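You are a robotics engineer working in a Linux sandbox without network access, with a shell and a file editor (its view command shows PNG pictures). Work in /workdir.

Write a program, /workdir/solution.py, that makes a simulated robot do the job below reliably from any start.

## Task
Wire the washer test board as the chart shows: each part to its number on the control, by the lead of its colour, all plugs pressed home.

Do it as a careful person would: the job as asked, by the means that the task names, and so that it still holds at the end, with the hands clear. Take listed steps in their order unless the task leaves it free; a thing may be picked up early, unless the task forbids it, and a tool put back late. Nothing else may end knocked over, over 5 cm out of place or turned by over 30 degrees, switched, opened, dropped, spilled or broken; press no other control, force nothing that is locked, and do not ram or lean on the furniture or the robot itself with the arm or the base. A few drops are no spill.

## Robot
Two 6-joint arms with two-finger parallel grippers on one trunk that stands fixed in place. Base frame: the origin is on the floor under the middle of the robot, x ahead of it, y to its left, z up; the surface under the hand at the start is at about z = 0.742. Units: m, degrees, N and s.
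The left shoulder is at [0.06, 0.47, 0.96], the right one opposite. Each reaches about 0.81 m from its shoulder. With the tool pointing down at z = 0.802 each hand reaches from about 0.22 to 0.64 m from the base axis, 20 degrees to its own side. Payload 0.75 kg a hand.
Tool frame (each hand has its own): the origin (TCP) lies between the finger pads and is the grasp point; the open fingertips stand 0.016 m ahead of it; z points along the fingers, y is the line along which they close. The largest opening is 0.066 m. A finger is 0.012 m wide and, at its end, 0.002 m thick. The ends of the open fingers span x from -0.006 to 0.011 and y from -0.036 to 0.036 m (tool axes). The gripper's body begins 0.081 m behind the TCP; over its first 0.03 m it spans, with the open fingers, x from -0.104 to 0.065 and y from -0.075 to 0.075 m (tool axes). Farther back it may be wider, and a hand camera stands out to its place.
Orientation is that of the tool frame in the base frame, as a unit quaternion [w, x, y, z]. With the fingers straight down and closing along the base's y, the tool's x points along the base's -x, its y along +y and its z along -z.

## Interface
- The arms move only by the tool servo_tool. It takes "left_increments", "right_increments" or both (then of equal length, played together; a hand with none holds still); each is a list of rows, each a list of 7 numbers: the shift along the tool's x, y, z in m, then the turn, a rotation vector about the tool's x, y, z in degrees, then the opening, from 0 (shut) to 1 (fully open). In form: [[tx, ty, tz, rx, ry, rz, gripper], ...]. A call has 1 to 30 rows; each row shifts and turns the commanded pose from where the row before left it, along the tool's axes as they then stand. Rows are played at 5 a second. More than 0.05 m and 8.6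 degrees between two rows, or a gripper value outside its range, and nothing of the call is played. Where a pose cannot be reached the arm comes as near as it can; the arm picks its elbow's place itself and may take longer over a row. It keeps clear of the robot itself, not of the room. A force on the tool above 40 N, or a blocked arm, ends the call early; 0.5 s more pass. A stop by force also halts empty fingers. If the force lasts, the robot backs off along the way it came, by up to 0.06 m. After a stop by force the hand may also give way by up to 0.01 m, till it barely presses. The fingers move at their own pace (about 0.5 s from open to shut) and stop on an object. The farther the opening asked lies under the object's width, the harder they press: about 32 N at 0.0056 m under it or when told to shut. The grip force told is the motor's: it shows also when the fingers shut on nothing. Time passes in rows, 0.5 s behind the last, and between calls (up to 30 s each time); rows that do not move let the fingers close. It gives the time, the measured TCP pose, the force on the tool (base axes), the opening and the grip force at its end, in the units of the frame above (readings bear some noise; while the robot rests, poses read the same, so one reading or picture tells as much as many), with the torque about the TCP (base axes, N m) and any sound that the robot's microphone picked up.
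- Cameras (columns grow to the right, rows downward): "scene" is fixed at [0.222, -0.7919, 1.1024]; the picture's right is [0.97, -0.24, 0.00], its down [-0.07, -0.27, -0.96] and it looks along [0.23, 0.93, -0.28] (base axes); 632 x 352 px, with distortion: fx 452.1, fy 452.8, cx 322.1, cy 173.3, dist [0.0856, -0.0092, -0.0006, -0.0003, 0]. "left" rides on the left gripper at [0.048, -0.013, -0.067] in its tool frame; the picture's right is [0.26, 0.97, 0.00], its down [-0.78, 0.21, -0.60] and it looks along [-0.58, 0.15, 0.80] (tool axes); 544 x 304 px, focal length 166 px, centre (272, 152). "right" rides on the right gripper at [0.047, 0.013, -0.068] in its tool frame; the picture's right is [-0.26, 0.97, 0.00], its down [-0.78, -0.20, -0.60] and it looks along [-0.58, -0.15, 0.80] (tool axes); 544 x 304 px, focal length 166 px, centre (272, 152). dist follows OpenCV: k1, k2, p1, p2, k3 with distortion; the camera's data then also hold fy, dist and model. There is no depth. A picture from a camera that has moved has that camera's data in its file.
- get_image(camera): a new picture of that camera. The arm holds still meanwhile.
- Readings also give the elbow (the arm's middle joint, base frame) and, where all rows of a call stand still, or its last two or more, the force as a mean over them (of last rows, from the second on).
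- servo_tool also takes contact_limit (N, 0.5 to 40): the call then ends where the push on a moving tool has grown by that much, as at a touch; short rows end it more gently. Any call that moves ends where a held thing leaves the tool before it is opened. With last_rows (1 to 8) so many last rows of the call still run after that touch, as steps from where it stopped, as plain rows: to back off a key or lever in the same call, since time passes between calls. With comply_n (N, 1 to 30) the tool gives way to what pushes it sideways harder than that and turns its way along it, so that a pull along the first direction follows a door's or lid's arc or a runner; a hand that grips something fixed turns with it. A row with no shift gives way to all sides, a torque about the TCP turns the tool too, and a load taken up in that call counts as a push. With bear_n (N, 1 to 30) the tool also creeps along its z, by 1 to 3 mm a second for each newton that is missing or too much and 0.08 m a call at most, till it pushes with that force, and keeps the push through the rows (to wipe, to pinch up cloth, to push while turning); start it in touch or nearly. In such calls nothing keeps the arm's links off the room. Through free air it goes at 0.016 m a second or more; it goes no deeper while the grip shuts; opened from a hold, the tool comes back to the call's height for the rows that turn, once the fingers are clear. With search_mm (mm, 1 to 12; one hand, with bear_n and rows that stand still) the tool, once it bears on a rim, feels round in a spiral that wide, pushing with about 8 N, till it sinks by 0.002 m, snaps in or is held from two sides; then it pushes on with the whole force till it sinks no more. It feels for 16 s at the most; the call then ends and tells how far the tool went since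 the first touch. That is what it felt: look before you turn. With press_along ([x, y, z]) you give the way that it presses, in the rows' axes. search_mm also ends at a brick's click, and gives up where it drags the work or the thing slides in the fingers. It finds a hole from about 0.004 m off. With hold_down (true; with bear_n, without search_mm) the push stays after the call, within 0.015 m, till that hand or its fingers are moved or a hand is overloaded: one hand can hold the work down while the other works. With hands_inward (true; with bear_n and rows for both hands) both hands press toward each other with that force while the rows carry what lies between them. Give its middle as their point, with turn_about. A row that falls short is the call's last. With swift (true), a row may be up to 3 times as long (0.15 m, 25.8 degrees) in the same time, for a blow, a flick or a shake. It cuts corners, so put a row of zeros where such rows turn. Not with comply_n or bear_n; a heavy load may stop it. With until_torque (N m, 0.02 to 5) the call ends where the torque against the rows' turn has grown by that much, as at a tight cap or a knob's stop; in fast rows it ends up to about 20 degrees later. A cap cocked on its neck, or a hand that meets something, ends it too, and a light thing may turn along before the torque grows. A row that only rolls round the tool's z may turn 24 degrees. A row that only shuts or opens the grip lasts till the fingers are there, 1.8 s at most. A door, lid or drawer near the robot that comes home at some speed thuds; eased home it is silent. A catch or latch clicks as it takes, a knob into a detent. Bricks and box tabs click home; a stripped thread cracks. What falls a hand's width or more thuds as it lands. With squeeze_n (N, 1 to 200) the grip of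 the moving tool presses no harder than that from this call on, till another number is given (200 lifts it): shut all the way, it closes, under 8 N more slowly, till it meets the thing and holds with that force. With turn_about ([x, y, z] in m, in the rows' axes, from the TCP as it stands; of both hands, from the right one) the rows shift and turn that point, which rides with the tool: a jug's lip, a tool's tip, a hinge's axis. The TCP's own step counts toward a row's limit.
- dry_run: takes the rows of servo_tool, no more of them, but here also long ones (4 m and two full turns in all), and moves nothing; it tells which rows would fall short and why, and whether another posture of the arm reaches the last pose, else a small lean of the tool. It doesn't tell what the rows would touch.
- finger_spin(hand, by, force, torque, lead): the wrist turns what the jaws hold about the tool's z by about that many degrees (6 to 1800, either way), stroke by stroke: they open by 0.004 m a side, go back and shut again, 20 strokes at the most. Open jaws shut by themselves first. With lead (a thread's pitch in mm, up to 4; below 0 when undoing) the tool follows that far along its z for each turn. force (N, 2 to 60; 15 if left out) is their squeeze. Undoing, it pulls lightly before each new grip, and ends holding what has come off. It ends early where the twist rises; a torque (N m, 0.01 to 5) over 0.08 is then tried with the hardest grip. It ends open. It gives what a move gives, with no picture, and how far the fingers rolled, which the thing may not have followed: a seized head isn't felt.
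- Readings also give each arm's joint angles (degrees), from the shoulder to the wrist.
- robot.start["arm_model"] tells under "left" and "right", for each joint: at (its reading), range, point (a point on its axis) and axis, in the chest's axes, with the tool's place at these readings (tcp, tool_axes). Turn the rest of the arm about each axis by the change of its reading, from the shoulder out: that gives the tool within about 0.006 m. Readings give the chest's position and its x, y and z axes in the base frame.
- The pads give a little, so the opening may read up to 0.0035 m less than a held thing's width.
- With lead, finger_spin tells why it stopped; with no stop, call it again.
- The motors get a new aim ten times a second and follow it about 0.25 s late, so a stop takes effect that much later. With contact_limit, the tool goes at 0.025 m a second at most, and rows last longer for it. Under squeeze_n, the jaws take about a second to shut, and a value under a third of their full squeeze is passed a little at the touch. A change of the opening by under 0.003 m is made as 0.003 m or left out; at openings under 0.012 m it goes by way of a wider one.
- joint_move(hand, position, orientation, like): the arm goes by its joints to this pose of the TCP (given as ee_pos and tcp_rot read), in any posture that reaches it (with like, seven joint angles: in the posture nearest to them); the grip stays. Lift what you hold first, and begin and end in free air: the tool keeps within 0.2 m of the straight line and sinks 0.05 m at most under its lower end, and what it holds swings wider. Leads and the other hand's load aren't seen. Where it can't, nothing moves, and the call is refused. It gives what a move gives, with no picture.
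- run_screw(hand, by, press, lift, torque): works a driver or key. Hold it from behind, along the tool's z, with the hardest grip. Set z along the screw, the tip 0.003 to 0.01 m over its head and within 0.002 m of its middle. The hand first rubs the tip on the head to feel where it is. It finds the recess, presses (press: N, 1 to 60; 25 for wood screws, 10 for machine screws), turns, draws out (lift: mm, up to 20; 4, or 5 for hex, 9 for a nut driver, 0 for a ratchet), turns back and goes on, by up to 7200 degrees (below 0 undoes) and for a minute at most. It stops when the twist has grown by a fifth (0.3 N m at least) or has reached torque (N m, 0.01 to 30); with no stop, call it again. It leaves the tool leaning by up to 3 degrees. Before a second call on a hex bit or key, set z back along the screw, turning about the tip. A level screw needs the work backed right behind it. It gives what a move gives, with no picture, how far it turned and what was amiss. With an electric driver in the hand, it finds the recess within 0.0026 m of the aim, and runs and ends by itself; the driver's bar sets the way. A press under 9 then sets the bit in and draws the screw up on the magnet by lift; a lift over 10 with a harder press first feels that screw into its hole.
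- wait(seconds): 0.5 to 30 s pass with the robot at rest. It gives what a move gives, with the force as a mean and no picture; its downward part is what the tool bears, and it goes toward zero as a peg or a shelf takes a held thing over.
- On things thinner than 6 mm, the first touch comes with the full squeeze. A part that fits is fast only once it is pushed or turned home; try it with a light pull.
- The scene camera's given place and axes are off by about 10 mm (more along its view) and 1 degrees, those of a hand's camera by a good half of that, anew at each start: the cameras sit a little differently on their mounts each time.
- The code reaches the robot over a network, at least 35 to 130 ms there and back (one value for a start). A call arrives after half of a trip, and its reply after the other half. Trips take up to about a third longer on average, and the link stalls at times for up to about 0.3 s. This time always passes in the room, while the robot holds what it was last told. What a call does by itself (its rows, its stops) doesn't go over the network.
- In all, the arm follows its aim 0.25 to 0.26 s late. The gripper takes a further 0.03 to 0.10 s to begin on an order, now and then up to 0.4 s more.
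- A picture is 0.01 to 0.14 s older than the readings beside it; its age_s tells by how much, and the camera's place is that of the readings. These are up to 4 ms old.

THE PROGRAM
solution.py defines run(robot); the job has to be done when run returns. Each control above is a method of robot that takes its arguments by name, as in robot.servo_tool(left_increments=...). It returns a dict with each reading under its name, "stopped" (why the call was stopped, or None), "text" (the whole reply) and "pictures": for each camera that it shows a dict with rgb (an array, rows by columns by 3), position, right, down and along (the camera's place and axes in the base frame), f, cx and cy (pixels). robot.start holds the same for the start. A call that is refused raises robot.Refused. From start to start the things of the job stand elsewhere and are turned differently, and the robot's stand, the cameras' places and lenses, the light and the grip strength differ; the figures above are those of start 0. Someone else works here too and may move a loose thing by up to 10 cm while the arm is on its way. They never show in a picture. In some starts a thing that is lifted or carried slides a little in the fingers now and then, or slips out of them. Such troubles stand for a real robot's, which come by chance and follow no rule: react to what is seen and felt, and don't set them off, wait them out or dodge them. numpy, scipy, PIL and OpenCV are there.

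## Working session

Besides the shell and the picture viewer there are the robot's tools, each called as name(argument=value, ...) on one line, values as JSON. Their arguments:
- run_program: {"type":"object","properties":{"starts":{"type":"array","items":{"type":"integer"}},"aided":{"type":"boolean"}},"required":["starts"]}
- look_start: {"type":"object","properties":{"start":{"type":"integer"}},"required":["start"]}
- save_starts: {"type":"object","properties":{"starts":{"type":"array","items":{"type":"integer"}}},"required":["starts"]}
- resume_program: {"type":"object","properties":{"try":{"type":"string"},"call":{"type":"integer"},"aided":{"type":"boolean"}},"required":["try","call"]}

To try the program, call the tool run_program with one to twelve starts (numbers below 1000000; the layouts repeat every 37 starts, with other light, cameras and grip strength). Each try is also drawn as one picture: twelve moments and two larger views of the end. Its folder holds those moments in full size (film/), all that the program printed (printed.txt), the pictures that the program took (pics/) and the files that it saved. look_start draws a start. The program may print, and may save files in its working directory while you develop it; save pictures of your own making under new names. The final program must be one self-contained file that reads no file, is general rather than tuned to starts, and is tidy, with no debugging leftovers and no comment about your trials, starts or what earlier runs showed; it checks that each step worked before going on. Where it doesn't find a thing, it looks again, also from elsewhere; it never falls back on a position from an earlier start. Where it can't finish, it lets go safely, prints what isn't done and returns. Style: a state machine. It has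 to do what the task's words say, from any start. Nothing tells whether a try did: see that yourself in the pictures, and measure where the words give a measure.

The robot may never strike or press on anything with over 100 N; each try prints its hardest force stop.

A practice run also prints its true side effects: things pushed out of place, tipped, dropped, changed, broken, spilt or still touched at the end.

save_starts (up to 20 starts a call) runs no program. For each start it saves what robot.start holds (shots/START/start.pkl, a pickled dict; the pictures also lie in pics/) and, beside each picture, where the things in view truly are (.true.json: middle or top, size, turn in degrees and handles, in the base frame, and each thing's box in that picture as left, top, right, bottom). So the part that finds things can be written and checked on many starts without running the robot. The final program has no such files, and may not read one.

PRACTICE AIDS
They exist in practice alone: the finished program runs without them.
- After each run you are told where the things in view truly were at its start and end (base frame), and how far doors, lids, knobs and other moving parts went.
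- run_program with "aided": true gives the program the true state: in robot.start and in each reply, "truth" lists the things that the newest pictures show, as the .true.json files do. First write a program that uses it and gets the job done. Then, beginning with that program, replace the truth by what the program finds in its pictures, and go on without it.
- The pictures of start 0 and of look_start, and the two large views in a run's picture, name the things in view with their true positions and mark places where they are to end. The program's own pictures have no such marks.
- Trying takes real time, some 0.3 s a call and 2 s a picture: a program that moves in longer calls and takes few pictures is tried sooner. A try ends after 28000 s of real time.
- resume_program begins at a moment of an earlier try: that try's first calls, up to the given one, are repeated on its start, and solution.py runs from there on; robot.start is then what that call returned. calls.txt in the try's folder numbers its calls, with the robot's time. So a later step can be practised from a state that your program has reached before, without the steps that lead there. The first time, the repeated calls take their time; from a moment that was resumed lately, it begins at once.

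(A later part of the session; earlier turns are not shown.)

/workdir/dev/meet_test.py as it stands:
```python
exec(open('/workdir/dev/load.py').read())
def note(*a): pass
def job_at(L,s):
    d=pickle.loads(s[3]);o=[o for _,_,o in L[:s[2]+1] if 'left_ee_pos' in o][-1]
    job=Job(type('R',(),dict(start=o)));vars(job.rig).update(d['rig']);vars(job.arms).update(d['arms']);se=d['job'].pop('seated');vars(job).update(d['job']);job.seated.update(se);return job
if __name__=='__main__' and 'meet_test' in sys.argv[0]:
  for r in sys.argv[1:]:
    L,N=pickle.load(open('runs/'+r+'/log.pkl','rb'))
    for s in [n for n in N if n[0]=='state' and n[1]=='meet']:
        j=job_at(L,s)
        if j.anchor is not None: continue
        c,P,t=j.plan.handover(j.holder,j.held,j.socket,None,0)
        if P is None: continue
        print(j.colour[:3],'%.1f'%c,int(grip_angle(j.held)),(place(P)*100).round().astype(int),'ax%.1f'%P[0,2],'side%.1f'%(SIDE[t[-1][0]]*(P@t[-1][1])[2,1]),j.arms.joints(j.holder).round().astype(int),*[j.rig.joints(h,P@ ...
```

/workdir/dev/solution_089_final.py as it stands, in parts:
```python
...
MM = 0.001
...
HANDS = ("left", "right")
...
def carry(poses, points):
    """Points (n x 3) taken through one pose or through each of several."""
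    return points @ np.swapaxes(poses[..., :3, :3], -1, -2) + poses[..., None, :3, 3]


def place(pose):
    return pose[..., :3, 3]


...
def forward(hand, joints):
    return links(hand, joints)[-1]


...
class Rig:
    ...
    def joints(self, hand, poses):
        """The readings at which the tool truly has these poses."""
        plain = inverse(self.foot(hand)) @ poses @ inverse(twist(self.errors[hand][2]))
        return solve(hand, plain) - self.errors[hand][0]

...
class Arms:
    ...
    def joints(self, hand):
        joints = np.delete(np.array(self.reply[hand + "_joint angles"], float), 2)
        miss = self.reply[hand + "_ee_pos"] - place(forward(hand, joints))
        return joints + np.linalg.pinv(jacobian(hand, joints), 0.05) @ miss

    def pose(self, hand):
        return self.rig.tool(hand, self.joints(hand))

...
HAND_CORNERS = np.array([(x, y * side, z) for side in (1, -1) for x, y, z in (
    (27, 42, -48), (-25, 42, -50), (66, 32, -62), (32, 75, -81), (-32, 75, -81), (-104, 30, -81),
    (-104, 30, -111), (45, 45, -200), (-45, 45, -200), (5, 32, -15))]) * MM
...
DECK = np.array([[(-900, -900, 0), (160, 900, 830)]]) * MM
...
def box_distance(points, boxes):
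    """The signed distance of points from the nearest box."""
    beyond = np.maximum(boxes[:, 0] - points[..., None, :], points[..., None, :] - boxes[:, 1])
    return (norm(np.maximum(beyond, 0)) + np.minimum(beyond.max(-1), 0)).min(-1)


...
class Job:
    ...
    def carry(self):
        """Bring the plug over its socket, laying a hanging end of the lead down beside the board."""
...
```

run_program(starts=[3054,3067], aided=true)

```text
start 3054: the program ran to its end; ended at 1709 s after 970 calls; force stops 0; side effects: none; picture: runs/091_start3054/film.png
truly, at the start (base frame, m): yellow lead middle [0.404, 0.414, 0.733]; yellow plug middle [0.403, 0.308, 0.736], turned -167.0 degrees; yellow plug middle [0.45, 0.319, 0.736], turned -167.0 degrees; red plug middle [0.222, -0.189, 0.736], turned -16.0 degrees; blue lead middle [0.17, 0.433, 0.733]; blue plug middle [0.242, 0.355, 0.736], turned -150.0 degrees; green lead middle [0.497, -0.284, 0.733]; green plug middle [0.416, -0.216, 0.736], turned 37.0 degrees; green plug middle [0.454, -0.188, 0.736], turned 37.0 degrees; black lead middle [0.296, 0.42, 0.733]; black plug middle [0.298, 0.314, 0.736], turned -166.0 degrees; black plug middle [0.345, 0.325, 0.736], turned -166.0 degrees; wiring chart middle [0.597, 0.028, 0.863], turned -91.0 degrees
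truly, at the end (base frame, m): yellow lead middle [0.396, 0.182, 0.803]; yellow plug middle [0.292, 0.214, 0.788], turned 91.0 degrees; yellow plug middle [0.43, 0.126, 0.788], turned 92.0 degrees; blue lead middle [0.361, 0.0, 0.824]; blue plug middle [0.296, 0.07, 0.788], turned 92.0 degrees; blue plug middle [0.432, 0.022, 0.788], turned -90.0 degrees; green lead middle [0.399, -0.003, 0.806]; green plug middle [0.299, -0.002, 0.788], turned 93.0 degrees; green plug middle [0.434, -0.03, 0.788], turned 91.0 degrees; black lead middle [0.379, -0.012, 0.821]; black plug middle [0.431, 0.074, 0.788], turned -88.0 degrees; black plug middle [0.301, -0.074, 0.788], turned -88.0 degrees
In find: stopped in row 10 (right hand): the arm was blocked (arm near the robot's body); the commanded pose is now the measured one
In rake: a pose was out of reach
In rake: a pose was out of reach
In rake: a pose was out of reach
In rake: a pose was out of reach
In rake: a pose was out of reach
In rake: a pose was out of reach
In rake: a pose was out of reach
In rake: a pose was out of reach
In find: a pose was out of reach
In find: a pose was out of reach
In rake: a pose was out of reach
In find: a pose was out of reach
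In lift: stopped in row 3 (right hand): the held thing left the tool; the commanded pose is now the measured one
In find: a pose was out of reach
In find: a pose was out of reach
In find: a pose was out of reach
Not done: the red lead is not plugged into the door lock.
Not done: the red lead is not plugged into control 1.
real 1853 s, cpu 231 s, pics 306, rss 304 MB

start 3067: the program ran to its end; ended at 2403 s after 1312 calls; force stops 1, the hardest at 40 N; side effects: none; picture: runs/091_start3067/film.png
truly, at the start (base frame, m): yellow lead middle [0.57, 0.459, 0.746]; yellow plug middle [0.542, 0.356, 0.749], turned 178.0 degrees; yellow plug middle [0.59, 0.355, 0.749], turned 178.0 degrees; red lead middle [0.374, -0.3, 0.746]; red plug middle [0.389, -0.196, 0.749], turned -21.0 degrees; red plug middle [0.434, -0.213, 0.749], turned -21.0 degrees; blue lead middle [0.279, 0.365, 0.746]; blue plug middle [0.289, 0.26, 0.749], turned -162.0 degrees; blue plug middle [0.334, 0.275, 0.749], turned -162.0 degrees; green lead middle [0.592, -0.32, 0.746]; green plug middle [0.556, -0.221, 0.749], turned 7.0 degrees; green plug middle [0.603, -0.215, 0.749], turned 7.0 degrees; black lead middle [0.471, 0.451, 0.746]; black plug middle [0.437, 0.351, 0.749], turned 174.0 degrees; black plug middle [0.485, 0.346, 0.749], turned 174.0 degrees; wiring chart middle [0.748, 0.091, 0.876], turned -91.0 degrees
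truly, at the end (base frame, m): yellow lead middle [0.495, 0.135, 0.807]; yellow plug middle [0.416, 0.201, 0.801], turned 94.0 degrees; yellow plug middle [0.558, 0.122, 0.801], turned 97.0 degrees; red lead middle [0.495, 0.187, 0.798]; red plug middle [0.423, 0.13, 0.801], turned -85.0 degrees; red plug middle [0.553, 0.174, 0.801], turned 96.0 degrees; blue lead middle [0.532, 0.072, 0.819]; blue plug middle [0.43, 0.057, 0.801], turned 95.0 degrees; blue plug middle [0.567, 0.018, 0.801], turned 96.0 degrees; green lead middle [0.516, -0.049, 0.81]; green plug middle [0.436, -0.014, 0.801], turned 96.0 degrees; green plug middle [0.573, -0.034, 0.801], turned 95.0 degrees; black lead middle [0.515, -0.008, 0.808]; black plug middle [0.563, 0.07, 0.801], turned 95.0 degrees; black plug middle [0.443, -0.086, 0.801], turned -83.0 degrees
In hand_over: the plug has turned between the fingers
In pick: stopped in row 7 (left hand): the force on the tool passed its limit at 40 N (the readings are from after the stop); the commanded pose is now the measured one
real 2805 s, cpu 245 s, pics 361, rss 341 MB
```

```bash
cd /workdir && cp dev/solution_089_final.py solution.py && cmp solution.py runs/090_start3062/solution.py && echo restored; cat > /tmp/t6.py <<'EOF'
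exec(open('/workdir/dev/meet_test.py').read())
for r in sorted(glob.glob('runs/091_*')):
    L,N=pickle.load(open(r+'/log.pkl','rb'))
    for i,(name,k,o) in enumerate(L):
        if o.get('stopped'):
            s=[n for n in N if n[0]=='state' and n[2]<i][-1];j=job_at(L,s)
            print(r,i,s[1],j.colour,j.socket,{a:b for a,b in k.items() if 'incr' not in a},o['stopped'][:110])
            for h in HANDS:
                if h in o['stopped']: print('    ',o[h+'_ee_pos'],o[h+'_contact_force'],o[h+'_joint angles'],o[h+'_elbow'])
EOF
python3 /tmp/t6.py
```

```text
restored
runs/091_start3054 336 insert black (0, -144) {'contact_limit': 0.5} stopped in row 1 (right hand): the force on the tool changed by as much as was asked; the commanded pose now l
     [0.2838, -0.0681, 0.8059] [-0.9, 0.0, 1.6] [73.1, 29.1, 0.0, 107.8, -50.2, 39.3, 112.4] [0.118, -0.281, 1.1928]
runs/091_start3054 405 find red (0, 72) {} stopped in row 10 (right hand): the arm was blocked (arm near the robot's body); the commanded pose is now the
     [0.1307, -0.1805, 0.8714] [0.4, -0.9, -4.8] [87.9, 4.6, 0.0, 125.5, -20.7, 57.9, 57.5] [0.063, -0.3871, 1.2538]
runs/091_start3054 653 insert yellow (0, 144) {'contact_limit': 0.5} stopped in row 1 (left hand): the force on the tool changed by as much as was asked; the commanded pose now li
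     [0.2926, 0.2128, 0.8088] [-0.9, 1.7, 2.1] [62.9, 14.1, 0.0, 134.5, -61.3, 30.8, 119.5] [0.12, 0.3538, 1.236]
runs/091_start3054 715 insert yellow (134.7, 52) {'contact_limit': 0.5} stopped in row 1 (left hand): the force on the tool changed by as much as was asked; the commanded pose now li
     [0.429, 0.1248, 0.8077] [-1.4, 1.8, -0.1] [51.2, 33.3, 0.0, 96.5, -35.0, 38.4, 79.5] [0.1939, 0.3032, 1.1779]
runs/091_start3054 887 lift red (134.7, 104) {} stopped in row 3 (right hand): the held thing left the tool; the commanded pose is now the measured one
     [0.2981, 0.3846, 1.023] [-1.4, -0.4, -2.5] [20.3, -19.7, 0.0, 117.3, -0.6, 82.2, 22.3] [0.0179, 0.486, 1.2631]
     [0.2327, -0.1811, 0.7804] [-1.0, -0.5, 0.0] [49.4, 29.5, 0.0, 110.5, 19.1, 59.9, 140.6] [0.1901, -0.3179, 1.1921]
runs/091_start3067 100 insert green (0, -72) {'contact_limit': 0.5} stopped in row 1 (right hand): the force on the tool changed by as much as was asked; the commanded pose now l
     [0.4216, -0.0007, 0.8236] [0.7, 0.9, 0.3] [63.1, 43.3, 0.0, 81.6, -58.8, 40.3, 96.9] [0.173, -0.2478, 1.137]
runs/091_start3067 289 insert blue (134.7, -52) {'contact_limit': 0.5} stopped in row 1 (left hand): the force on the tool changed by as much as was asked; the commanded pose now li
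     [0.5604, 0.0174, 0.8143] [-2.4, 4.1, -0.4] [53.5, 61.3, 0.0, 53.0, -64.1, 47.7, 97.5] [0.233, 0.2349, 1.0522]
runs/091_start3067 538 insert black (134.7, 0) {'bear_n': 9, 'search_mm': 4, 'press_along': [0.5329682360748809, -0.006091180823996507, 0.8461133238824453]} stopped in row 4 (left hand): it sank and bears again, or is held from two sides; the commanded pose is now th
     [0.555, 0.0666, 0.8174] [-3.6, 5.8, -0.1] [46.2, 53.4, 0.0, 57.5, -31.3, 48.8, 68.2] [0.2509, 0.271, 1.0911]
runs/091_start3067 896 pick red (134.7, 104) {} stopped in row 7 (left hand): the force on the tool passed its limit at 40 N (the readings are from after the 
     [0.4585, 0.1317, 0.7822] [-3.2, 5.2, 0.6] [50.5, 52.0, 0.0, 65.8, -29.0, 72.3, 37.5] [0.2338, 0.2589, 1.098]
runs/091_start3067 1005 unplug blue (134.7, -52) {} stopped in row 8 (left hand): the arm was blocked; the commanded pose is now the measured one
     [0.4244, 0.0526, 0.8169] [-0.2, -0.3, -2.4] [56.0, 41.2, 0.0, 78.3, -27.0, 49.5, 77.2] [0.1959, 0.2689, 1.1459]
```

```bash
cd /workdir && cat dev/tr.py; cat dev/where.py; python3 dev/tr.py 091_start3054 385 480 | cut -c1-200 | head -70
```

```text
"""tr.py run a b : trace lines with true plug places (board frame) of the colour in work"""
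import sys,pickle,numpy as np
run,a,b='/workdir/runs/'+sys.argv[1],int(sys.argv[2]),int(sys.argv[3])
L,N=pickle.load(open(run+'/log.pkl','rb'));B=np.linalg.inv(pickle.loads([n for n in N if n[0]=='state'][-1][3])['rig']['board'])
for l in open(run+'/trace.txt'):
    w=l.split();i=int(w[0])
    if w[2] in('=====','seen'): c=w[3]
    if a<=i<=b and w[2] not in('board','survey'):
        t=''
        if w[2]=='seen':
            P={tuple(t['centre']):t for j in (i,i-2) for t in L[j][2].get('truth') or [] if t['name']==c+' plug'}
            t=' TRUE '+' '.join('%s t%d'%((B@np.r_[k,1]*1000)[:3].round().astype(int),t.get('tilt',0)) for k,t in P.items())
        print(l.strip()[:150].replace('; the commanded pose','')+t)
"""where.py run colour a b : true board places of a colour's plugs, when they change"""
exec(open('/workdir/dev/load.py').read())
d='/workdir/runs/'+sys.argv[1];c=sys.argv[2]
L,N=pickle.load(open(d+'/log.pkl','rb'));S=[n for n in N if n[0]=='state'];B=inverse(pickle.loads(S[-1][3])['rig']['board'])
seen=[]
for i,(n,k,o) in enumerate(L):
    if not int(sys.argv[3])<=i<=int(sys.argv[4]): continue
    P=[(B@np.r_[t['centre'],1])[:3]/MM for t in o.get('truth') or [] if t['name']==c+' plug']
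    if any(all(norm(p-q)>6 for q in seen) for p in P):
        print(i,[s[1] for s in S if s[2]<i][-1:],*[p.round().astype(int) for p in P]);seen=P+seen[:1]
385 t691 held left right 0.65 134 [5.0 14.7] 26.9 moved -0.0971 [0.2 0.2] -0.672
391 t706 held left 0.705 83.1 [4.3 15.1] 29.4 moved -0.215 [-0.7 0.4] 2.52
394 t708 hover [0.0 -1.1 -3.1 0.1 -0.1 0.2] [56 39 85 -36 45 83]
395 t710 pressed 2 False [0.5 -1.0 1.1 0.1 -0.3 0.2] [-1.6 -0.3 7.7]
396 t710 pressed 9 False [0.4 0.3 4.4 -0.1 -0.1 0.0] [-1.2 2.3 11.0]
397 t713 pressed 12 True [0.2 -0.0 9.3 -0.1 -0.1 0.4] [0.6 -0.2 14.6]
398 t716 pressed 18 True [-0.8 0.2 9.8 -0.1 -0.4 0.1] [-2.6 3.9 20]
401 t719 seat (134.7, 0) 0.408 0.838
403 t728 ===== red (0, 72) left
405 t734 STOP stopped in row 10 (right hand): the arm was blocked (arm near the robot's body) is now the measured one
405 t734 MISHAP find stopped in row 10 (right hand): the arm was blocked (arm near the robot's body) is now the measured one
408 t738 ===== red (0, 72) left
414 t747 seen red [-83 -258 -38 47] [-82 -257 -41 35] [-83 -261 -34 29] [-83 -257 -41 53] [-74 -287 11.4 16.5] TRUE [ -76 -255  -40] t90 [-121 -241  -40] t90
420 t755 seen red [-83 -256 -40 49] [-81 -261 -37 35] [-84 -259 -39 31] [-127 -247 -33 34] [-84 -260 -33 49] TRUE [ -76 -255  -40] t90 [-121 -241  -40] t90
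426 t765 seen red [-83 -258 -39 73] [-82 -258 -38 36] [-128 -242 -38 42] [-122 -243 -29 42] [-126 -247 -31 40] TRUE [-121 -241  -40] t90 [ -76 -255  -40] t90
428 t774 pick right 0.783 3.02 [-83 -257 -39] [57 2.0 -0.2] [18.3 -104 14.0]
430 t776 pick right 0.787 2.5 [-83 -257 -40] [57 0.3 -0.2] [18.3 -104 14.0]
440 t785 blocked [1.8 1.1 1.0]
440 t785 straddle 0 [-1.2 -1.0 1.8]
440 t785 eased [4.8 2.4 20]
442 t787 shut right 0 [-6.9 -0.4 19.9] 104 -20.4
444 t796 ===== red (0, 72) left
450 t805 seen red [-88 -257 -38 44] [-88 -261 -36 29] [-89 -259 -37 28] [-125 -242 -39 27] [-128 -244 -37 34] TRUE [ -82 -255  -40] t90 [-121 -241  -40] t90
456 t815 seen red [-88 -257 -38 50] [-88 -260 -30 33] [-123 -238 -36 34] [-73 -286 5.5 22] [-88 -259 -32 21] TRUE [ -82 -255  -40] t90 [-121 -241  -40] t90
462 t824 seen red [-88 -257 -39 69] [-88 -259 -36 31] [-86 -256 -36 31] [-129 -244 -38 42] [-129 -250 -34 32] TRUE [ -82 -255  -40] t90 [-121 -241  -40] t90
462 t824 rake 16.9 8.16 right [-95 -238 -47] [-68 -313 -47]
463 t831 STOP out of reach
463 t831 MISHAP rake a pose was out of reach
466 t836 ===== red (0, 72) left
472 t845 seen red [-88 -256 -39 51] [-88 -259 -37 23] [-85 -256 -37 29] [-86 -263 -31 27] [-124 -239 -36 32] TRUE [ -82 -255  -40] t90 [-121 -241  -40] t90
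478 t853 seen red [-89 -257 -39 49] [-88 -259 -38 31] [-88 -257 -40 27] [-128 -243 -39 33] [-125 -251 -29 31] TRUE [ -82 -255  -40] t90 [-121 -241  -40] t90
```

View /workdir/runs/091_start3054/film.png

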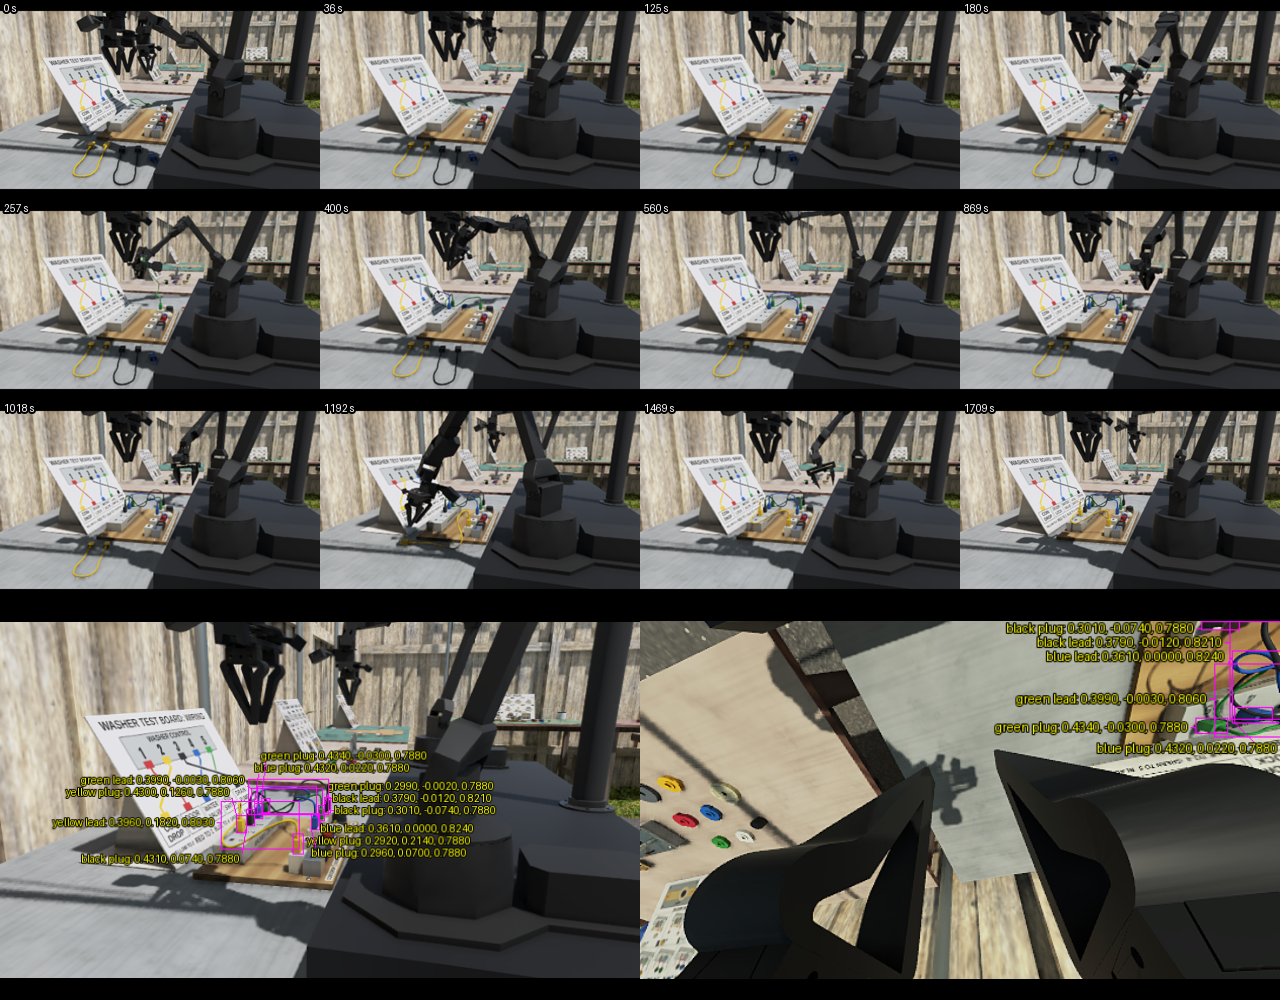

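```bash
cd /workdir && cmp solution.py dev/solution_089_final.py && echo ok; cat > /tmp/t7.py <<'EOF'
exec(open('/workdir/dev/meet_test.py').read())
L,N=pickle.load(open('runs/091_start3054/log.pkl','rb'))
first=True
for i,(name,k,o) in enumerate(L):
    if 'out of reach' in o.get('text','') or i==405:
        s=[n for n in N if n[0]=='state' and n[2]<i][-1];j=job_at(L,s);j.arms.reply=o
        J=j.arms.joints('right');T=forward('right',J);C=carry(T,HAND_CORNERS);d=box_distance(C,DECK)
        Ct=carry(j.arms.pose('right'),HAND_CORNERS)
        print(i,s[1],len(k['right_increments']),(place(T)*1000).round(),J.round(),'deck',round(d.min()*1000),round(box_distance(Ct,DECK).min()*1000),HAND_CORNERS[d.argmin()]/MM,(C[d.argmin()]/MM).round(),o['right_contact_force'])
        print('     ',[l for l in o['text'].splitlines() if 'reach' in l or 'block' in l][0][:260])
for i in range(431,444):
    n,k,o=L[i]
    if 'right_ee_pos' in o: print(i,n,o['right_ee_pos'],o['right_contact_force'],o['right_finger_gap'])
EOF
python3 /tmp/t7.py; python3 dev/tr.py 091_start3054 480 970 | grep -v "seen\|STOP\|yellow\|held\|pressed\|hover" | cut -c1-130 | head -70
```

```text
ok
405 find 10 [ 131. -181.  871.] [ 88.   5. 126. -21.  58.  58.] deck 46 46 [  5.  32. -15.] [ 102. -159.  876.] [0.4, -0.9, -4.8]
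      stopped in row 10 (right hand): the arm was blocked (arm near the robot's body); the commanded pose is now the measured one
463 rake 12 [ 204. -160.  849.] [ 64.   9. 122.   2.  46.   4.] deck 37 35 [  5.  32. -15.] [ 174. -149.  864.] [-3.1, -3.2, -0.6]
      right hand out of reach, approached as far as the arm can: row 9 (row 9: the arm would meet the robot's body; short by 0.022 m and 0.0 degrees)
485 rake 9 [ 205. -166.  848.] [ 65.   9. 123.  -0.  46.   5.] deck 36 34 [  5.  32. -15.] [ 174. -155.  863.] [-1.9, -5.7, 0.8]
      right hand out of reach, approached as far as the arm can: row 6 (row 6: the arm would meet the robot's body; short by 0.026 m and 0.0 degrees)
501 rake 9 [ 199. -162.  850.] [ 66.   9. 122.  -1.  47.   6.] deck 36 34 [  5.  32. -15.] [ 169. -151.  864.] [-1.7, -3.3, 0.5]
      right hand out of reach, approached as far as the arm can: row 5 (row 5: the arm would meet the robot's body; short by 0.005 m and 1.0 degrees)
517 rake 9 [ 201. -163.  849.] [ 66.   9. 122.  -1.  47.   6.] deck 35 34 [  5.  32. -15.] [ 171. -152.  864.] [-1.9, -3.3, 0.3]
      right hand out of reach, approached as far as the arm can: row 5 (row 5: the arm would meet the robot's body; short by 0.004 m and 1.0 degrees)
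533 rake 9 [ 201. -165.  849.] [ 66.   9. 122.  -1.  47.   6.] deck 35 34 [  5.  32. -15.] [ 170. -154.  864.] [-2.7, -3.5, 0.3]
      right hand out of reach, approached as far as the arm can: row 5 (row 5: the arm would meet the robot's body; short by 0.006 m and 1.0 degrees)
555 rake 12 [ 204. -163.  849.] [ 65.   9. 122.   0.  46.   5.] deck 36 35 [  5.  32. -15.] [ 174. -151.  864.] [-3.3, -4.4, 0.4]
      right hand out of reach, approached as far as the arm can: row 9 (row 9: the arm would meet the robot's body; short by 0.025 m and 0.0 degrees)
565 rake 9 [ 198. -166.  850.] [ 66.   9. 123.  -2.  47.   7.] deck 35 34 [  5.  32. -15.] [ 168. -154.  864.] [-2.9, -4.5, 0.4]
      right hand out of reach, approached as far as the arm can: row 5 (row 5: the arm would meet the robot's body; short by 0.007 m and 1.0 degrees)
587 rake 12 [ 206. -168.  849.] [ 65.   9. 123.  -3.  46.  10.] deck 36 35 [  5.  32. -15.] [ 176. -155.  863.] [-2.3, -4.1, 0.8]
      right hand out of reach, approached as far as the arm can: row 8 (row 8: the arm would meet the robot's body; short by 0.007 m and 3.0 degrees)
749 find 12 [ 128. -192.  860.] [ 87.   3. 129. -19.  54.  51.] deck 36 36 [  5.  32. -15.] [  99. -173.  866.] [0.2, 1.5, 1.8]
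      right hand out of reach, approached as far as the arm can: row 10 (row 10: the arm would meet the robot's body; short by 0.01 m and 5.0 degrees)
775 find 11 [ 123. -179.  857.] [ 86.   7. 125. -14.  56.  48.] deck 34 34 [  5.  32. -15.] [  94. -159.  864.] [0.1, -3.4, -0.2]
      right hand out of reach, approached as far as the arm can: row 9 (row 9: the arm would meet the robot's body; short by 0.003 m and 2.0 degrees)
797 rake 9 [ 203. -164.  849.] [ 65.   9. 123.  -0.  46.   6.] deck 36 34 [  5.  32. -15.] [ 173. -153.  863.] [-3.2, -3.5, 1.4]
      right hand out of reach, approached as far as the arm can: row 6 (row 6: the arm would meet the robot's body; short by 0.026 m and 0.0 degrees)
805 find 11 [ 163. -183.  857.] [ 79.   7. 125. -16.  55.  43.] deck 34 34 [  5.  32. -15.] [ 135. -162.  864.] [2.0, 3.0, 0.8]
      right hand out of reach, approached as far as the arm can: row 9 (row 9: the arm would meet the robot's body; short by 0.007 m and 3.0 degrees)
901 find 11 [ 154. -190.  858.] [ 80.   6. 126. -15.  55.  43.] deck 35 35 [  5.  32. -15.] [ 125. -170.  865.] [0.9, 2.4, 0.2]
      right hand out of reach, approached as far as the arm can: row 9 (row 9: the arm would meet the robot's body; short by 0.01 m and 4.0 degrees)
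917 find 9 [ 137. -187.  859.] [ 86.   5. 128. -21.  53.  57.] deck 34 34 [  5.  32. -15.] [ 109. -166.  864.] [0.2, 5.4, 1.3]
      right hand out of reach, approached as far as the arm can: row 1 (row 1: the arm would meet the robot's body; short by 0.004 m and 1.0 degrees)
929 find 11 [ 140. -184.  859.] [ 85.   6. 126. -20.  55.  54.] deck 34 34 [  5.  32. -15.] [ 111. -163.  864.] [0.8, 2.8, 0.1]
      right hand out of reach, approached as far as the arm can: row 10 (row 10: the arm would meet the robot's body; short by 0.003 m and 1.0 degrees)
431 servo_tool [0.2308, -0.1706, 0.7623] [0.6, 1.9, 2.4] 0.0299
432 servo_tool [0.2301, -0.171, 0.7583] [1.4, 1.0, 1.8] 0.0299
433 servo_tool [0.2288, -0.1718, 0.7537] [1.9, 0.2, 1.5] 0.0299
434 servo_tool [0.2272, -0.1719, 0.7504] [2.2, -0.1, 5.6] 0.0299
435 servo_tool [0.2273, -0.172, 0.7502] [3.6, 2.7, 8.1] 0.0296
436 servo_tool [0.2275, -0.172, 0.7501] [4.6, 2.3, 18.7] 0.0293
437 servo_tool [0.2275, -0.1719, 0.75] [4.6, 1.9, 19.2] 0.0293
438 servo_tool [0.2275, -0.1719, 0.75] [3.7, 2.1, 18.6] 0.0293
439 servo_tool [0.2275, -0.1719, 0.75] [3.0, 2.2, 19.0] 0.0293
440 servo_tool [0.2275, -0.1719, 0.75] [4.8, 2.4, 20.3] 0.0293
441 servo_tool [0.2286, -0.1727, 0.7505] [-3.0, -2.4, 1.7] 0.0299
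442 servo_tool [0.2319, -0.17, 0.7539] [-1.0, -0.7, 5.5] 0.0
443 servo_tool [0.2322, -0.1698, 0.7534] [-2.0, -1.4, 1.6] 0.0319
484 t863 rake 18.3 8.13 right [-95 -238 -47] [-67 -313 -47]
485 t869 MISHAP rake a pose was out of reach
488 t874 ===== red (0, 72) left
500 t891 rake 19.7 8.19 right [-95 -238 -47] [-67 -313 -47]
501 t897 MISHAP rake a pose was out of reach
504 t902 ===== red (134.7, 104) left
516 t919 rake 19.2 8.2 right [-95 -238 -47] [-67 -313 -47]
517 t925 MISHAP rake a pose was out of reach
520 t930 ===== red (134.7, 104) left
532 t947 rake 18.9 8.12 right [-95 -238 -47] [-67 -313 -47]
533 t953 MISHAP rake a pose was out of reach
536 t958 ===== red (134.7, 104) left
554 t984 rake 17.2 8.17 right [-96 -238 -47] [-68 -313 -47]
555 t990 MISHAP rake a pose was out of reach
558 t996 ===== red (134.7, 104) left
564 t1004 rake 18.9 8.19 right [-95 -238 -47] [-67 -313 -47]
565 t1010 MISHAP rake a pose was out of reach
568 t1015 ===== red (134.7, 104) left
586 t1041 rake 17.4 8.17 right [-95 -238 -47] [-67 -313 -47]
587 t1047 MISHAP rake a pose was out of reach
598 t1068 pick left 0.734 0.524 [114 235 -39] [57 0.8 -2.5] [-3.9 -90 -3.9]
600 t1070 pick left 0.725 0.516 [115 235 -39] [57 0.4 -2.0] [-3.9 -90 -3.9]
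605 t1074 straddle 0 [-0.7 0.1 0.2]
606 t1076 shut left 17.1 [6.8 0.0 12.7] 89.8 4.88
608 t1077 meet 5.35 [131 121 207] [0.7 -0.0 0.7] [20 10.0 99 41 64 89] [53 55 56 125 38 50] [10.1 33 111 100 97 35]
615 t1089 blocked [-0.5 -0.5 11.5]
626 t1098 shut right 17.1 [-6.0 -0.4 20] 135 0.2
635 t1108 shut left 17.1 [5.1 -0.1 14.7] 30 -0.42
661 t1167 seat (0, 144) 0.202 0.804
671 t1192 pick left 0.757 1.86 [187 232 -36] [2.6 -57 1.0] [-52 -62 -68]
673 t1194 pick left 0.753 1.82 [187 232 -35] [2.5 -57 0.9] [-52 -62 -68]
677 t1198 straddle 0 [-0.4 -0.9 0.8]
678 t1199 shut left 11 [6.9 -0.9 13.0] 75 79.9
680 t1200 meet 4.94 [57 94 224] [-0.2 -1.0 0.2] [41 -4.6 109 12.9 50 132] [53 47 71 120 53 43] [16.1 25 114 89 97 119]
687 t1220 shut right 11 [0.5 -0.5 23] 165 -90
696 t1231 shut left 16.8 [5.8 0.3 14.7] 27.4 0.0619
723 t1294 seat (134.7, 52) 1.12 0.679
725 t1303 ===== red (0, 72) left
749 t1339 MISHAP find a pose was out of reach
752 t1343 ===== red (0, 72) left
775 t1376 MISHAP find a pose was out of reach
778 t1381 ===== red (0, 72) left
796 t1407 rake 19.4 8.39 right [-95 -238 -47] [-67 -313 -47]
797 t1412 MISHAP rake a pose was out of reach
800 t1417 ===== red (0, 72) left
805 t1424 MISHAP find a pose was out of reach
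808 t1429 ===== red (134.7, 104) left
870 t1518 rake 16.1 8.2 right [-96 -238 -47] [-68 -313 -47]
872 t1527 pick right 0.781 4.22 [-89 -256 -39] [57 0.1 -0.5] [17.0 -96 14.9]
874 t1529 pick right 0.784 5.43 [-89 -256 -40] [57 1.7 -0.5] [21 -96 18.6]
885 t1538 straddle 0 [0.3 -0.0 1.2]
886 t1540 shut right 18.3 [-6.5 1.8 17.7] 97.6 -25
890 t1554 ===== red (134.7, 104) left
901 t1570 MISHAP find a pose was out of reach
904 t1574 ===== red (134.7, 104) left
917 t1594 MISHAP find a pose was out of reach
920 t1598 ===== red (134.7, 104) left
929 t1612 MISHAP find a pose was out of reach
935 t1621 seat (0, 0) -0.418 0.741
939 t1632 seat (0, 144) 0.745 0.723
943 t1642 seat (134.7, 0) 0.463 0.723
947 t1652 seat (134.7, 52) 1.58 0.612
949 t1653 seat (134.7, 52) 1.33 0.509
951 t1655 seat (134.7, 52) 0.86 0.624
956 t1668 seat (0, -144) 0.577 0.857
960 t1678 seat (0, -72) -0.0245 0.828
964 t1689 seat (134.7, -104) -0.769 0.7
968 t1698 seat (134.7, -52) -0.398 0.755
969 t1706 inspected 8
```

```bash
cd /workdir && cat dev/m_deck.py; python3 dev/tr.py 091_start3067 230 1312 | grep "=====\|MISHAP\|STOP\|pick\|shut\|rake\|snag\|no hand\|draw\|straddle" | grep -v "changed by as much" | cut -c1-120 | head -120
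```

```text
def run(robot):
    import pickle
    rig=Rig();arms=Arms(robot,rig);rnd=np.random.RandomState(0);R=[]
    arms.move({h:tool_pose([0.3,0.3*SIDE[h],0.9]) for h in HANDS})
    while len(R)<700:
        h=HANDS[len(R)%2];p=np.array([rnd.uniform(.16,.3),SIDE[h]*rnd.uniform(-.05,.55),rnd.uniform(.75,.79)])
        T=tool_pose(p,rnd.uniform(-130,130),rnd.uniform(0,35))@turn(Z,rnd.uniform(-180,180))
        if strain(solve(h,T))>10: continue
        st=untwist(inverse(forward(h,arms.aim[h]))@T)/[1,1,1,DEG,DEG,DEG]
        o=robot.dry_run(**{h+'_increments':[st.tolist()+[0.45]]})
        R.append((h,T,o['text']))
    pickle.dump(R,open('deck.pkl','wb'));print(R[0][2][-300:],R[1][2][-300:])
234 t436 ===== blue (134.7, -52) left
242 t449 pick left 0.73 0.541 [22 253 -34] [53 1.3 -21] [2.9 -67 4.4]
244 t451 pick left 0.751 0.576 [22 253 -33] [53 1.2 -23] [2.9 -67 4.4]
248 t455 straddle 0 [0.1 -0.3 0.3]
249 t456 shut left 17.2 [7.3 -0.3 12.4] 67.4 -5
260 t477 shut right 10.9 [1.5 0.2 22] 165 89.8
269 t487 shut left 16.9 [6.7 -2.4 12.9] 49.8 0.531
304 t563 shut left 0 [8.2 0.7 14.7] 50.2 -0.148
306 t572 ===== blue (134.7, -52) left
318 t586 rake 32.7 11.6 left [179 -0.3 -47] [213 72 -47]
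322 t598 ===== blue (134.7, -52) left
334 t612 rake 17.2 14 left [188 52 -47] [216 126 -47]
336 t618 pick left 0.548 12.8 [194 72 -37] [-39 -41 -2.7] [-117 -68 -68]
338 t621 pick left 0.467 13.1 [193 72 -36] [-39 -42 -0.1] [-117 -68 -68]
338 t621 ===== blue (134.7, -52) left
348 t634 shut left 16.9 [5.0 1.3 14.7] 25 -0.13
363 t665 shut left 16.9 [5.2 -0.7 15.0] 29.9 0.109
373 t693 ===== blue (134.7, -52) left
438 t783 rake 56.5 11.4 left [186 52 -47] [215 127 -47]
444 t799 ===== black (0, -144) right
452 t815 pick left 0.755 0.118 [82 282 -40] [57 1.0 -0.1] [-0.0 -112 0.0]
454 t818 pick left 0.776 0.114 [82 282 -40] [57 0.9 -0.1] [-0.0 -112 -0.0]
460 t823 straddle 0 [-0.2 -0.7 -0.2]
461 t824 shut left 16.9 [-6.1 -0.8 16.8] 113 0.157
470 t840 shut right 16.9 [4.8 0.0 14.0] 27.8 0.037
496 t904 ===== black (134.7, 0) left
504 t916 pick right 0.715 0.546 [5.3 -370 -39] [57 -0.8 -0.3] [-4.6 -105 -3.5]
506 t919 pick right 0.75 0.542 [5.4 -370 -39] [57 -1.0 0.5] [-4.6 -105 -3.5]
511 t924 straddle 0 [0.7 1.5 -0.2]
512 t925 shut right 16.9 [-5.9 1.5 15.5] 105 4.54
521 t939 shut left 16.9 [6.5 1.2 14.8] 32.7 0.174
538 t980 STOP stopped in row 4 (left hand): it sank and bears again, or is held from two sides is now the measured one
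545 t996 ===== red (0, 72) left
554 t1012 pick right 0.759 0.25 [-65 -249 -39] [-57 0.1 -0.9] [-4.6 105 3.5]
556 t1014 pick right 0.765 0.246 [-65 -249 -39] [-57 -0.9 -0.6] [-4.6 105 3.5]
561 t1018 straddle 0 [0.3 -0.5 0.2]
562 t1019 shut right 16.9 [14.1 -0.5 15.1] -105 -5.02
574 t1038 shut left 16.9 [6.1 0.4 14.3] 30.2 0.103
597 t1094 ===== red (134.7, 104) left
605 t1106 pick left 0.76 0.434 [22 300 -38] [-57 -2.4 -7.2] [-107 -4.7 -140]
607 t1108 pick left 0.79 0.309 [21 300 -37] [-56 3.9 -8.8] [110 -0.0 143]
611 t1112 straddle 0 [-0.4 0.8 0.5]
612 t1114 shut left 16.9 [7.1 0.7 11.9] 75.1 -0.0978
622 t1134 shut right 16.9 [0.1 -1.0 22] 165 0.119
630 t1142 shut left 16.9 [5.1 -0.5 15.1] 27.4 -0.0676
653 t1182 shut left 16.9 [5.0 -0.4 16.0] 20 -0.214
664 t1212 ===== yellow (0, 144) left
672 t1228 pick left 0.775 0.194 [141 287 -40] [-57 2.2 -0.2] [119 -0.0 135]
674 t1230 pick left 0.785 0.167 [141 287 -39] [-57 1.1 -1.7] [119 -0.0 135]
678 t1234 straddle 0 [-0.9 0.1 -0.3]
679 t1235 shut left 16.9 [6.4 0.2 12.4] 82.4 -0.277
691 t1253 shut right 16.9 [-3.4 0.8 18.5] 135 0.0942
698 t1261 shut left 16.9 [5.6 -0.2 14.4] 27.9 -0.0895
725 t1320 ===== yellow (134.7, 52) left
733 t1331 pick left 0.777 0.542 [49 326 -35] [8.3 -57 -1.4] [-50 -54 -74]
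735 t1334 pick left 0.786 0.532 [49 326 -34] [7.9 -57 -1.7] [-50 -54 -74]
740 t1338 straddle 0 [-0.4 -0.3 -0.0]
741 t1340 shut left 10.9 [6.9 -0.3 12.2] 67.4 85
751 t1361 shut right 16.9 [1.6 0.2 22] 165 -0.106
758 t1370 shut left 16.9 [5.9 0.8 15.2] 27.7 -0.188
780 t1413 ===== blue (134.7, -52) left
794 t1432 pick left 0.648 8.52 [202 109 -36] [38 43 -7.2] [67 -96 45]
796 t1434 pick left 0.573 8.79 [201 110 -35] [37 43 -4.2] [67 -96 45]
805 t1442 straddle 0 [-0.5 0.5 -0.7]
806 t1443 shut left 10.9 [7.3 0.9 10.0] 112 -70
813 t1458 MISHAP hand_over the plug has turned between the fingers
816 t1464 no handover
861 t1582 ===== red (134.7, 104) left
873 t1596 shut left 0 [3.5 0.1 14.3] 24.4 -0.258
875 t1605 ===== red (134.7, 104) left
889 t1627 pick left 0.632 1.72 [51 77 -23] [-43 -38 -0.6] [-122 -10.7 -122]
891 t1630 pick left 0.667 1.48 [51 77 -23] [-43 -38 -1.5] [-122 -10.7 -122]
893 t1632 straddle 0 [2.6 -2.4 11.2]
895 t1635 straddle -0.018 [-5.9 2.7 11.8]
896 t1637 STOP stopped in row 7 (left hand): the force on the tool passed its limit at 40 N (the readings are from after
896 t1637 MISHAP pick stopped in row 7 (left hand): the force on the tool passed its limit at 40 N (the readings are fro
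899 t1649 ===== red (134.7, 104) left
906 t1657 shut left 16.9 [4.3 -0.3 14.1] 29.8 0.356
918 t1691 ===== red (134.7, 104) left
990 t1800 pick left 0.471 9.79 [51 78 -22] [-42 -39 -3.8] [-124 -22 -109]
992 t1806 pick left 0.38 1.68 [51 77 -23] [-43 -38 0.6] [-127 -16.8 -112]
992 t1806 ===== blue (134.7, -52) left
998 t1815 shut left 16.9 [5.2 -0.3 13.2] 25 0.0053
1005 t1835 STOP stopped in row 8 (left hand): the arm was blocked is now the measured one
1012 t1841 shut left 16.9 [5.0 0.6 14.4] 27.5 -0.0182
1023 t1871 ===== blue (134.7, -52) left
1032 t1886 pick right 0.734 0.525 [92 -119 5.0] [-44 25 27] [0.0 112 -0.0]
1034 t1888 pick right 0.75 0.498 [92 -119 5.4] [-45 24 27] [-0.0 112 -0.0]
1042 t1895 straddle 0 [3.0 0.5 2.4]
1044 t1898 shut right 16.9 [17.2 1.3 17.4] -112 -0.261
1055 t1916 shut left 16.9 [7.0 -0.4 12.9] 50.2 0.082
1077 t1962 ===== red (134.7, 104) left
1095 t1986 rake 19.2 35.2 left [58 59 -47] [30 134 -47]
1097 t1994 pick left 0.672 9.28 [51 78 -22] [-42 -39 -2.3] [-124 -22 -109]
1099 t2000 pick left 0.459 1.66 [51 77 -23] [-42 -39 -1.6] [-127 -16.8 -112]
1102 t2003 straddle 0 [-0.2 2.0 8.2]
1105 t2006 straddle -0.018 [-1.8 1.6 14.6]
1107 t2009 straddle 0.03 [12.3 -7.9 21]
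1109 t2019 ===== red (134.7, 104) left
1115 t2026 shut left 16.9 [5.0 0.2 15.9] 22.4 -0.197
1129 t2055 shut left 16.9 [5.3 -0.9 14.0] 27.6 0.505
1140 t2084 ===== red (134.7, 104) left
1209 t2185 rake 22.1 34.9 left [59 61 -47] [31 135 -47]
1212 t2193 pick left 0.646 1.34 [52 80 -23] [-34 -46 -1.9] [-74 -57 -84]
1214 t2196 pick left 0.64 0.442 [52 80 -24] [-57 8.9 -1.7] [-116 -5.1 -132]
1222 t2203 straddle 0 [0.7 0.2 0.2]
1223 t2204 shut left 10.9 [8.2 0.1 11.3] 82.4 -5
1225 t2206 draw out
1236 t2231 shut right 10.9 [-3.3 0.8 18.3] 135 89.9
1246 t2245 shut left 16.9 [5.6 0.7 14.4] 25.1 0.148
```

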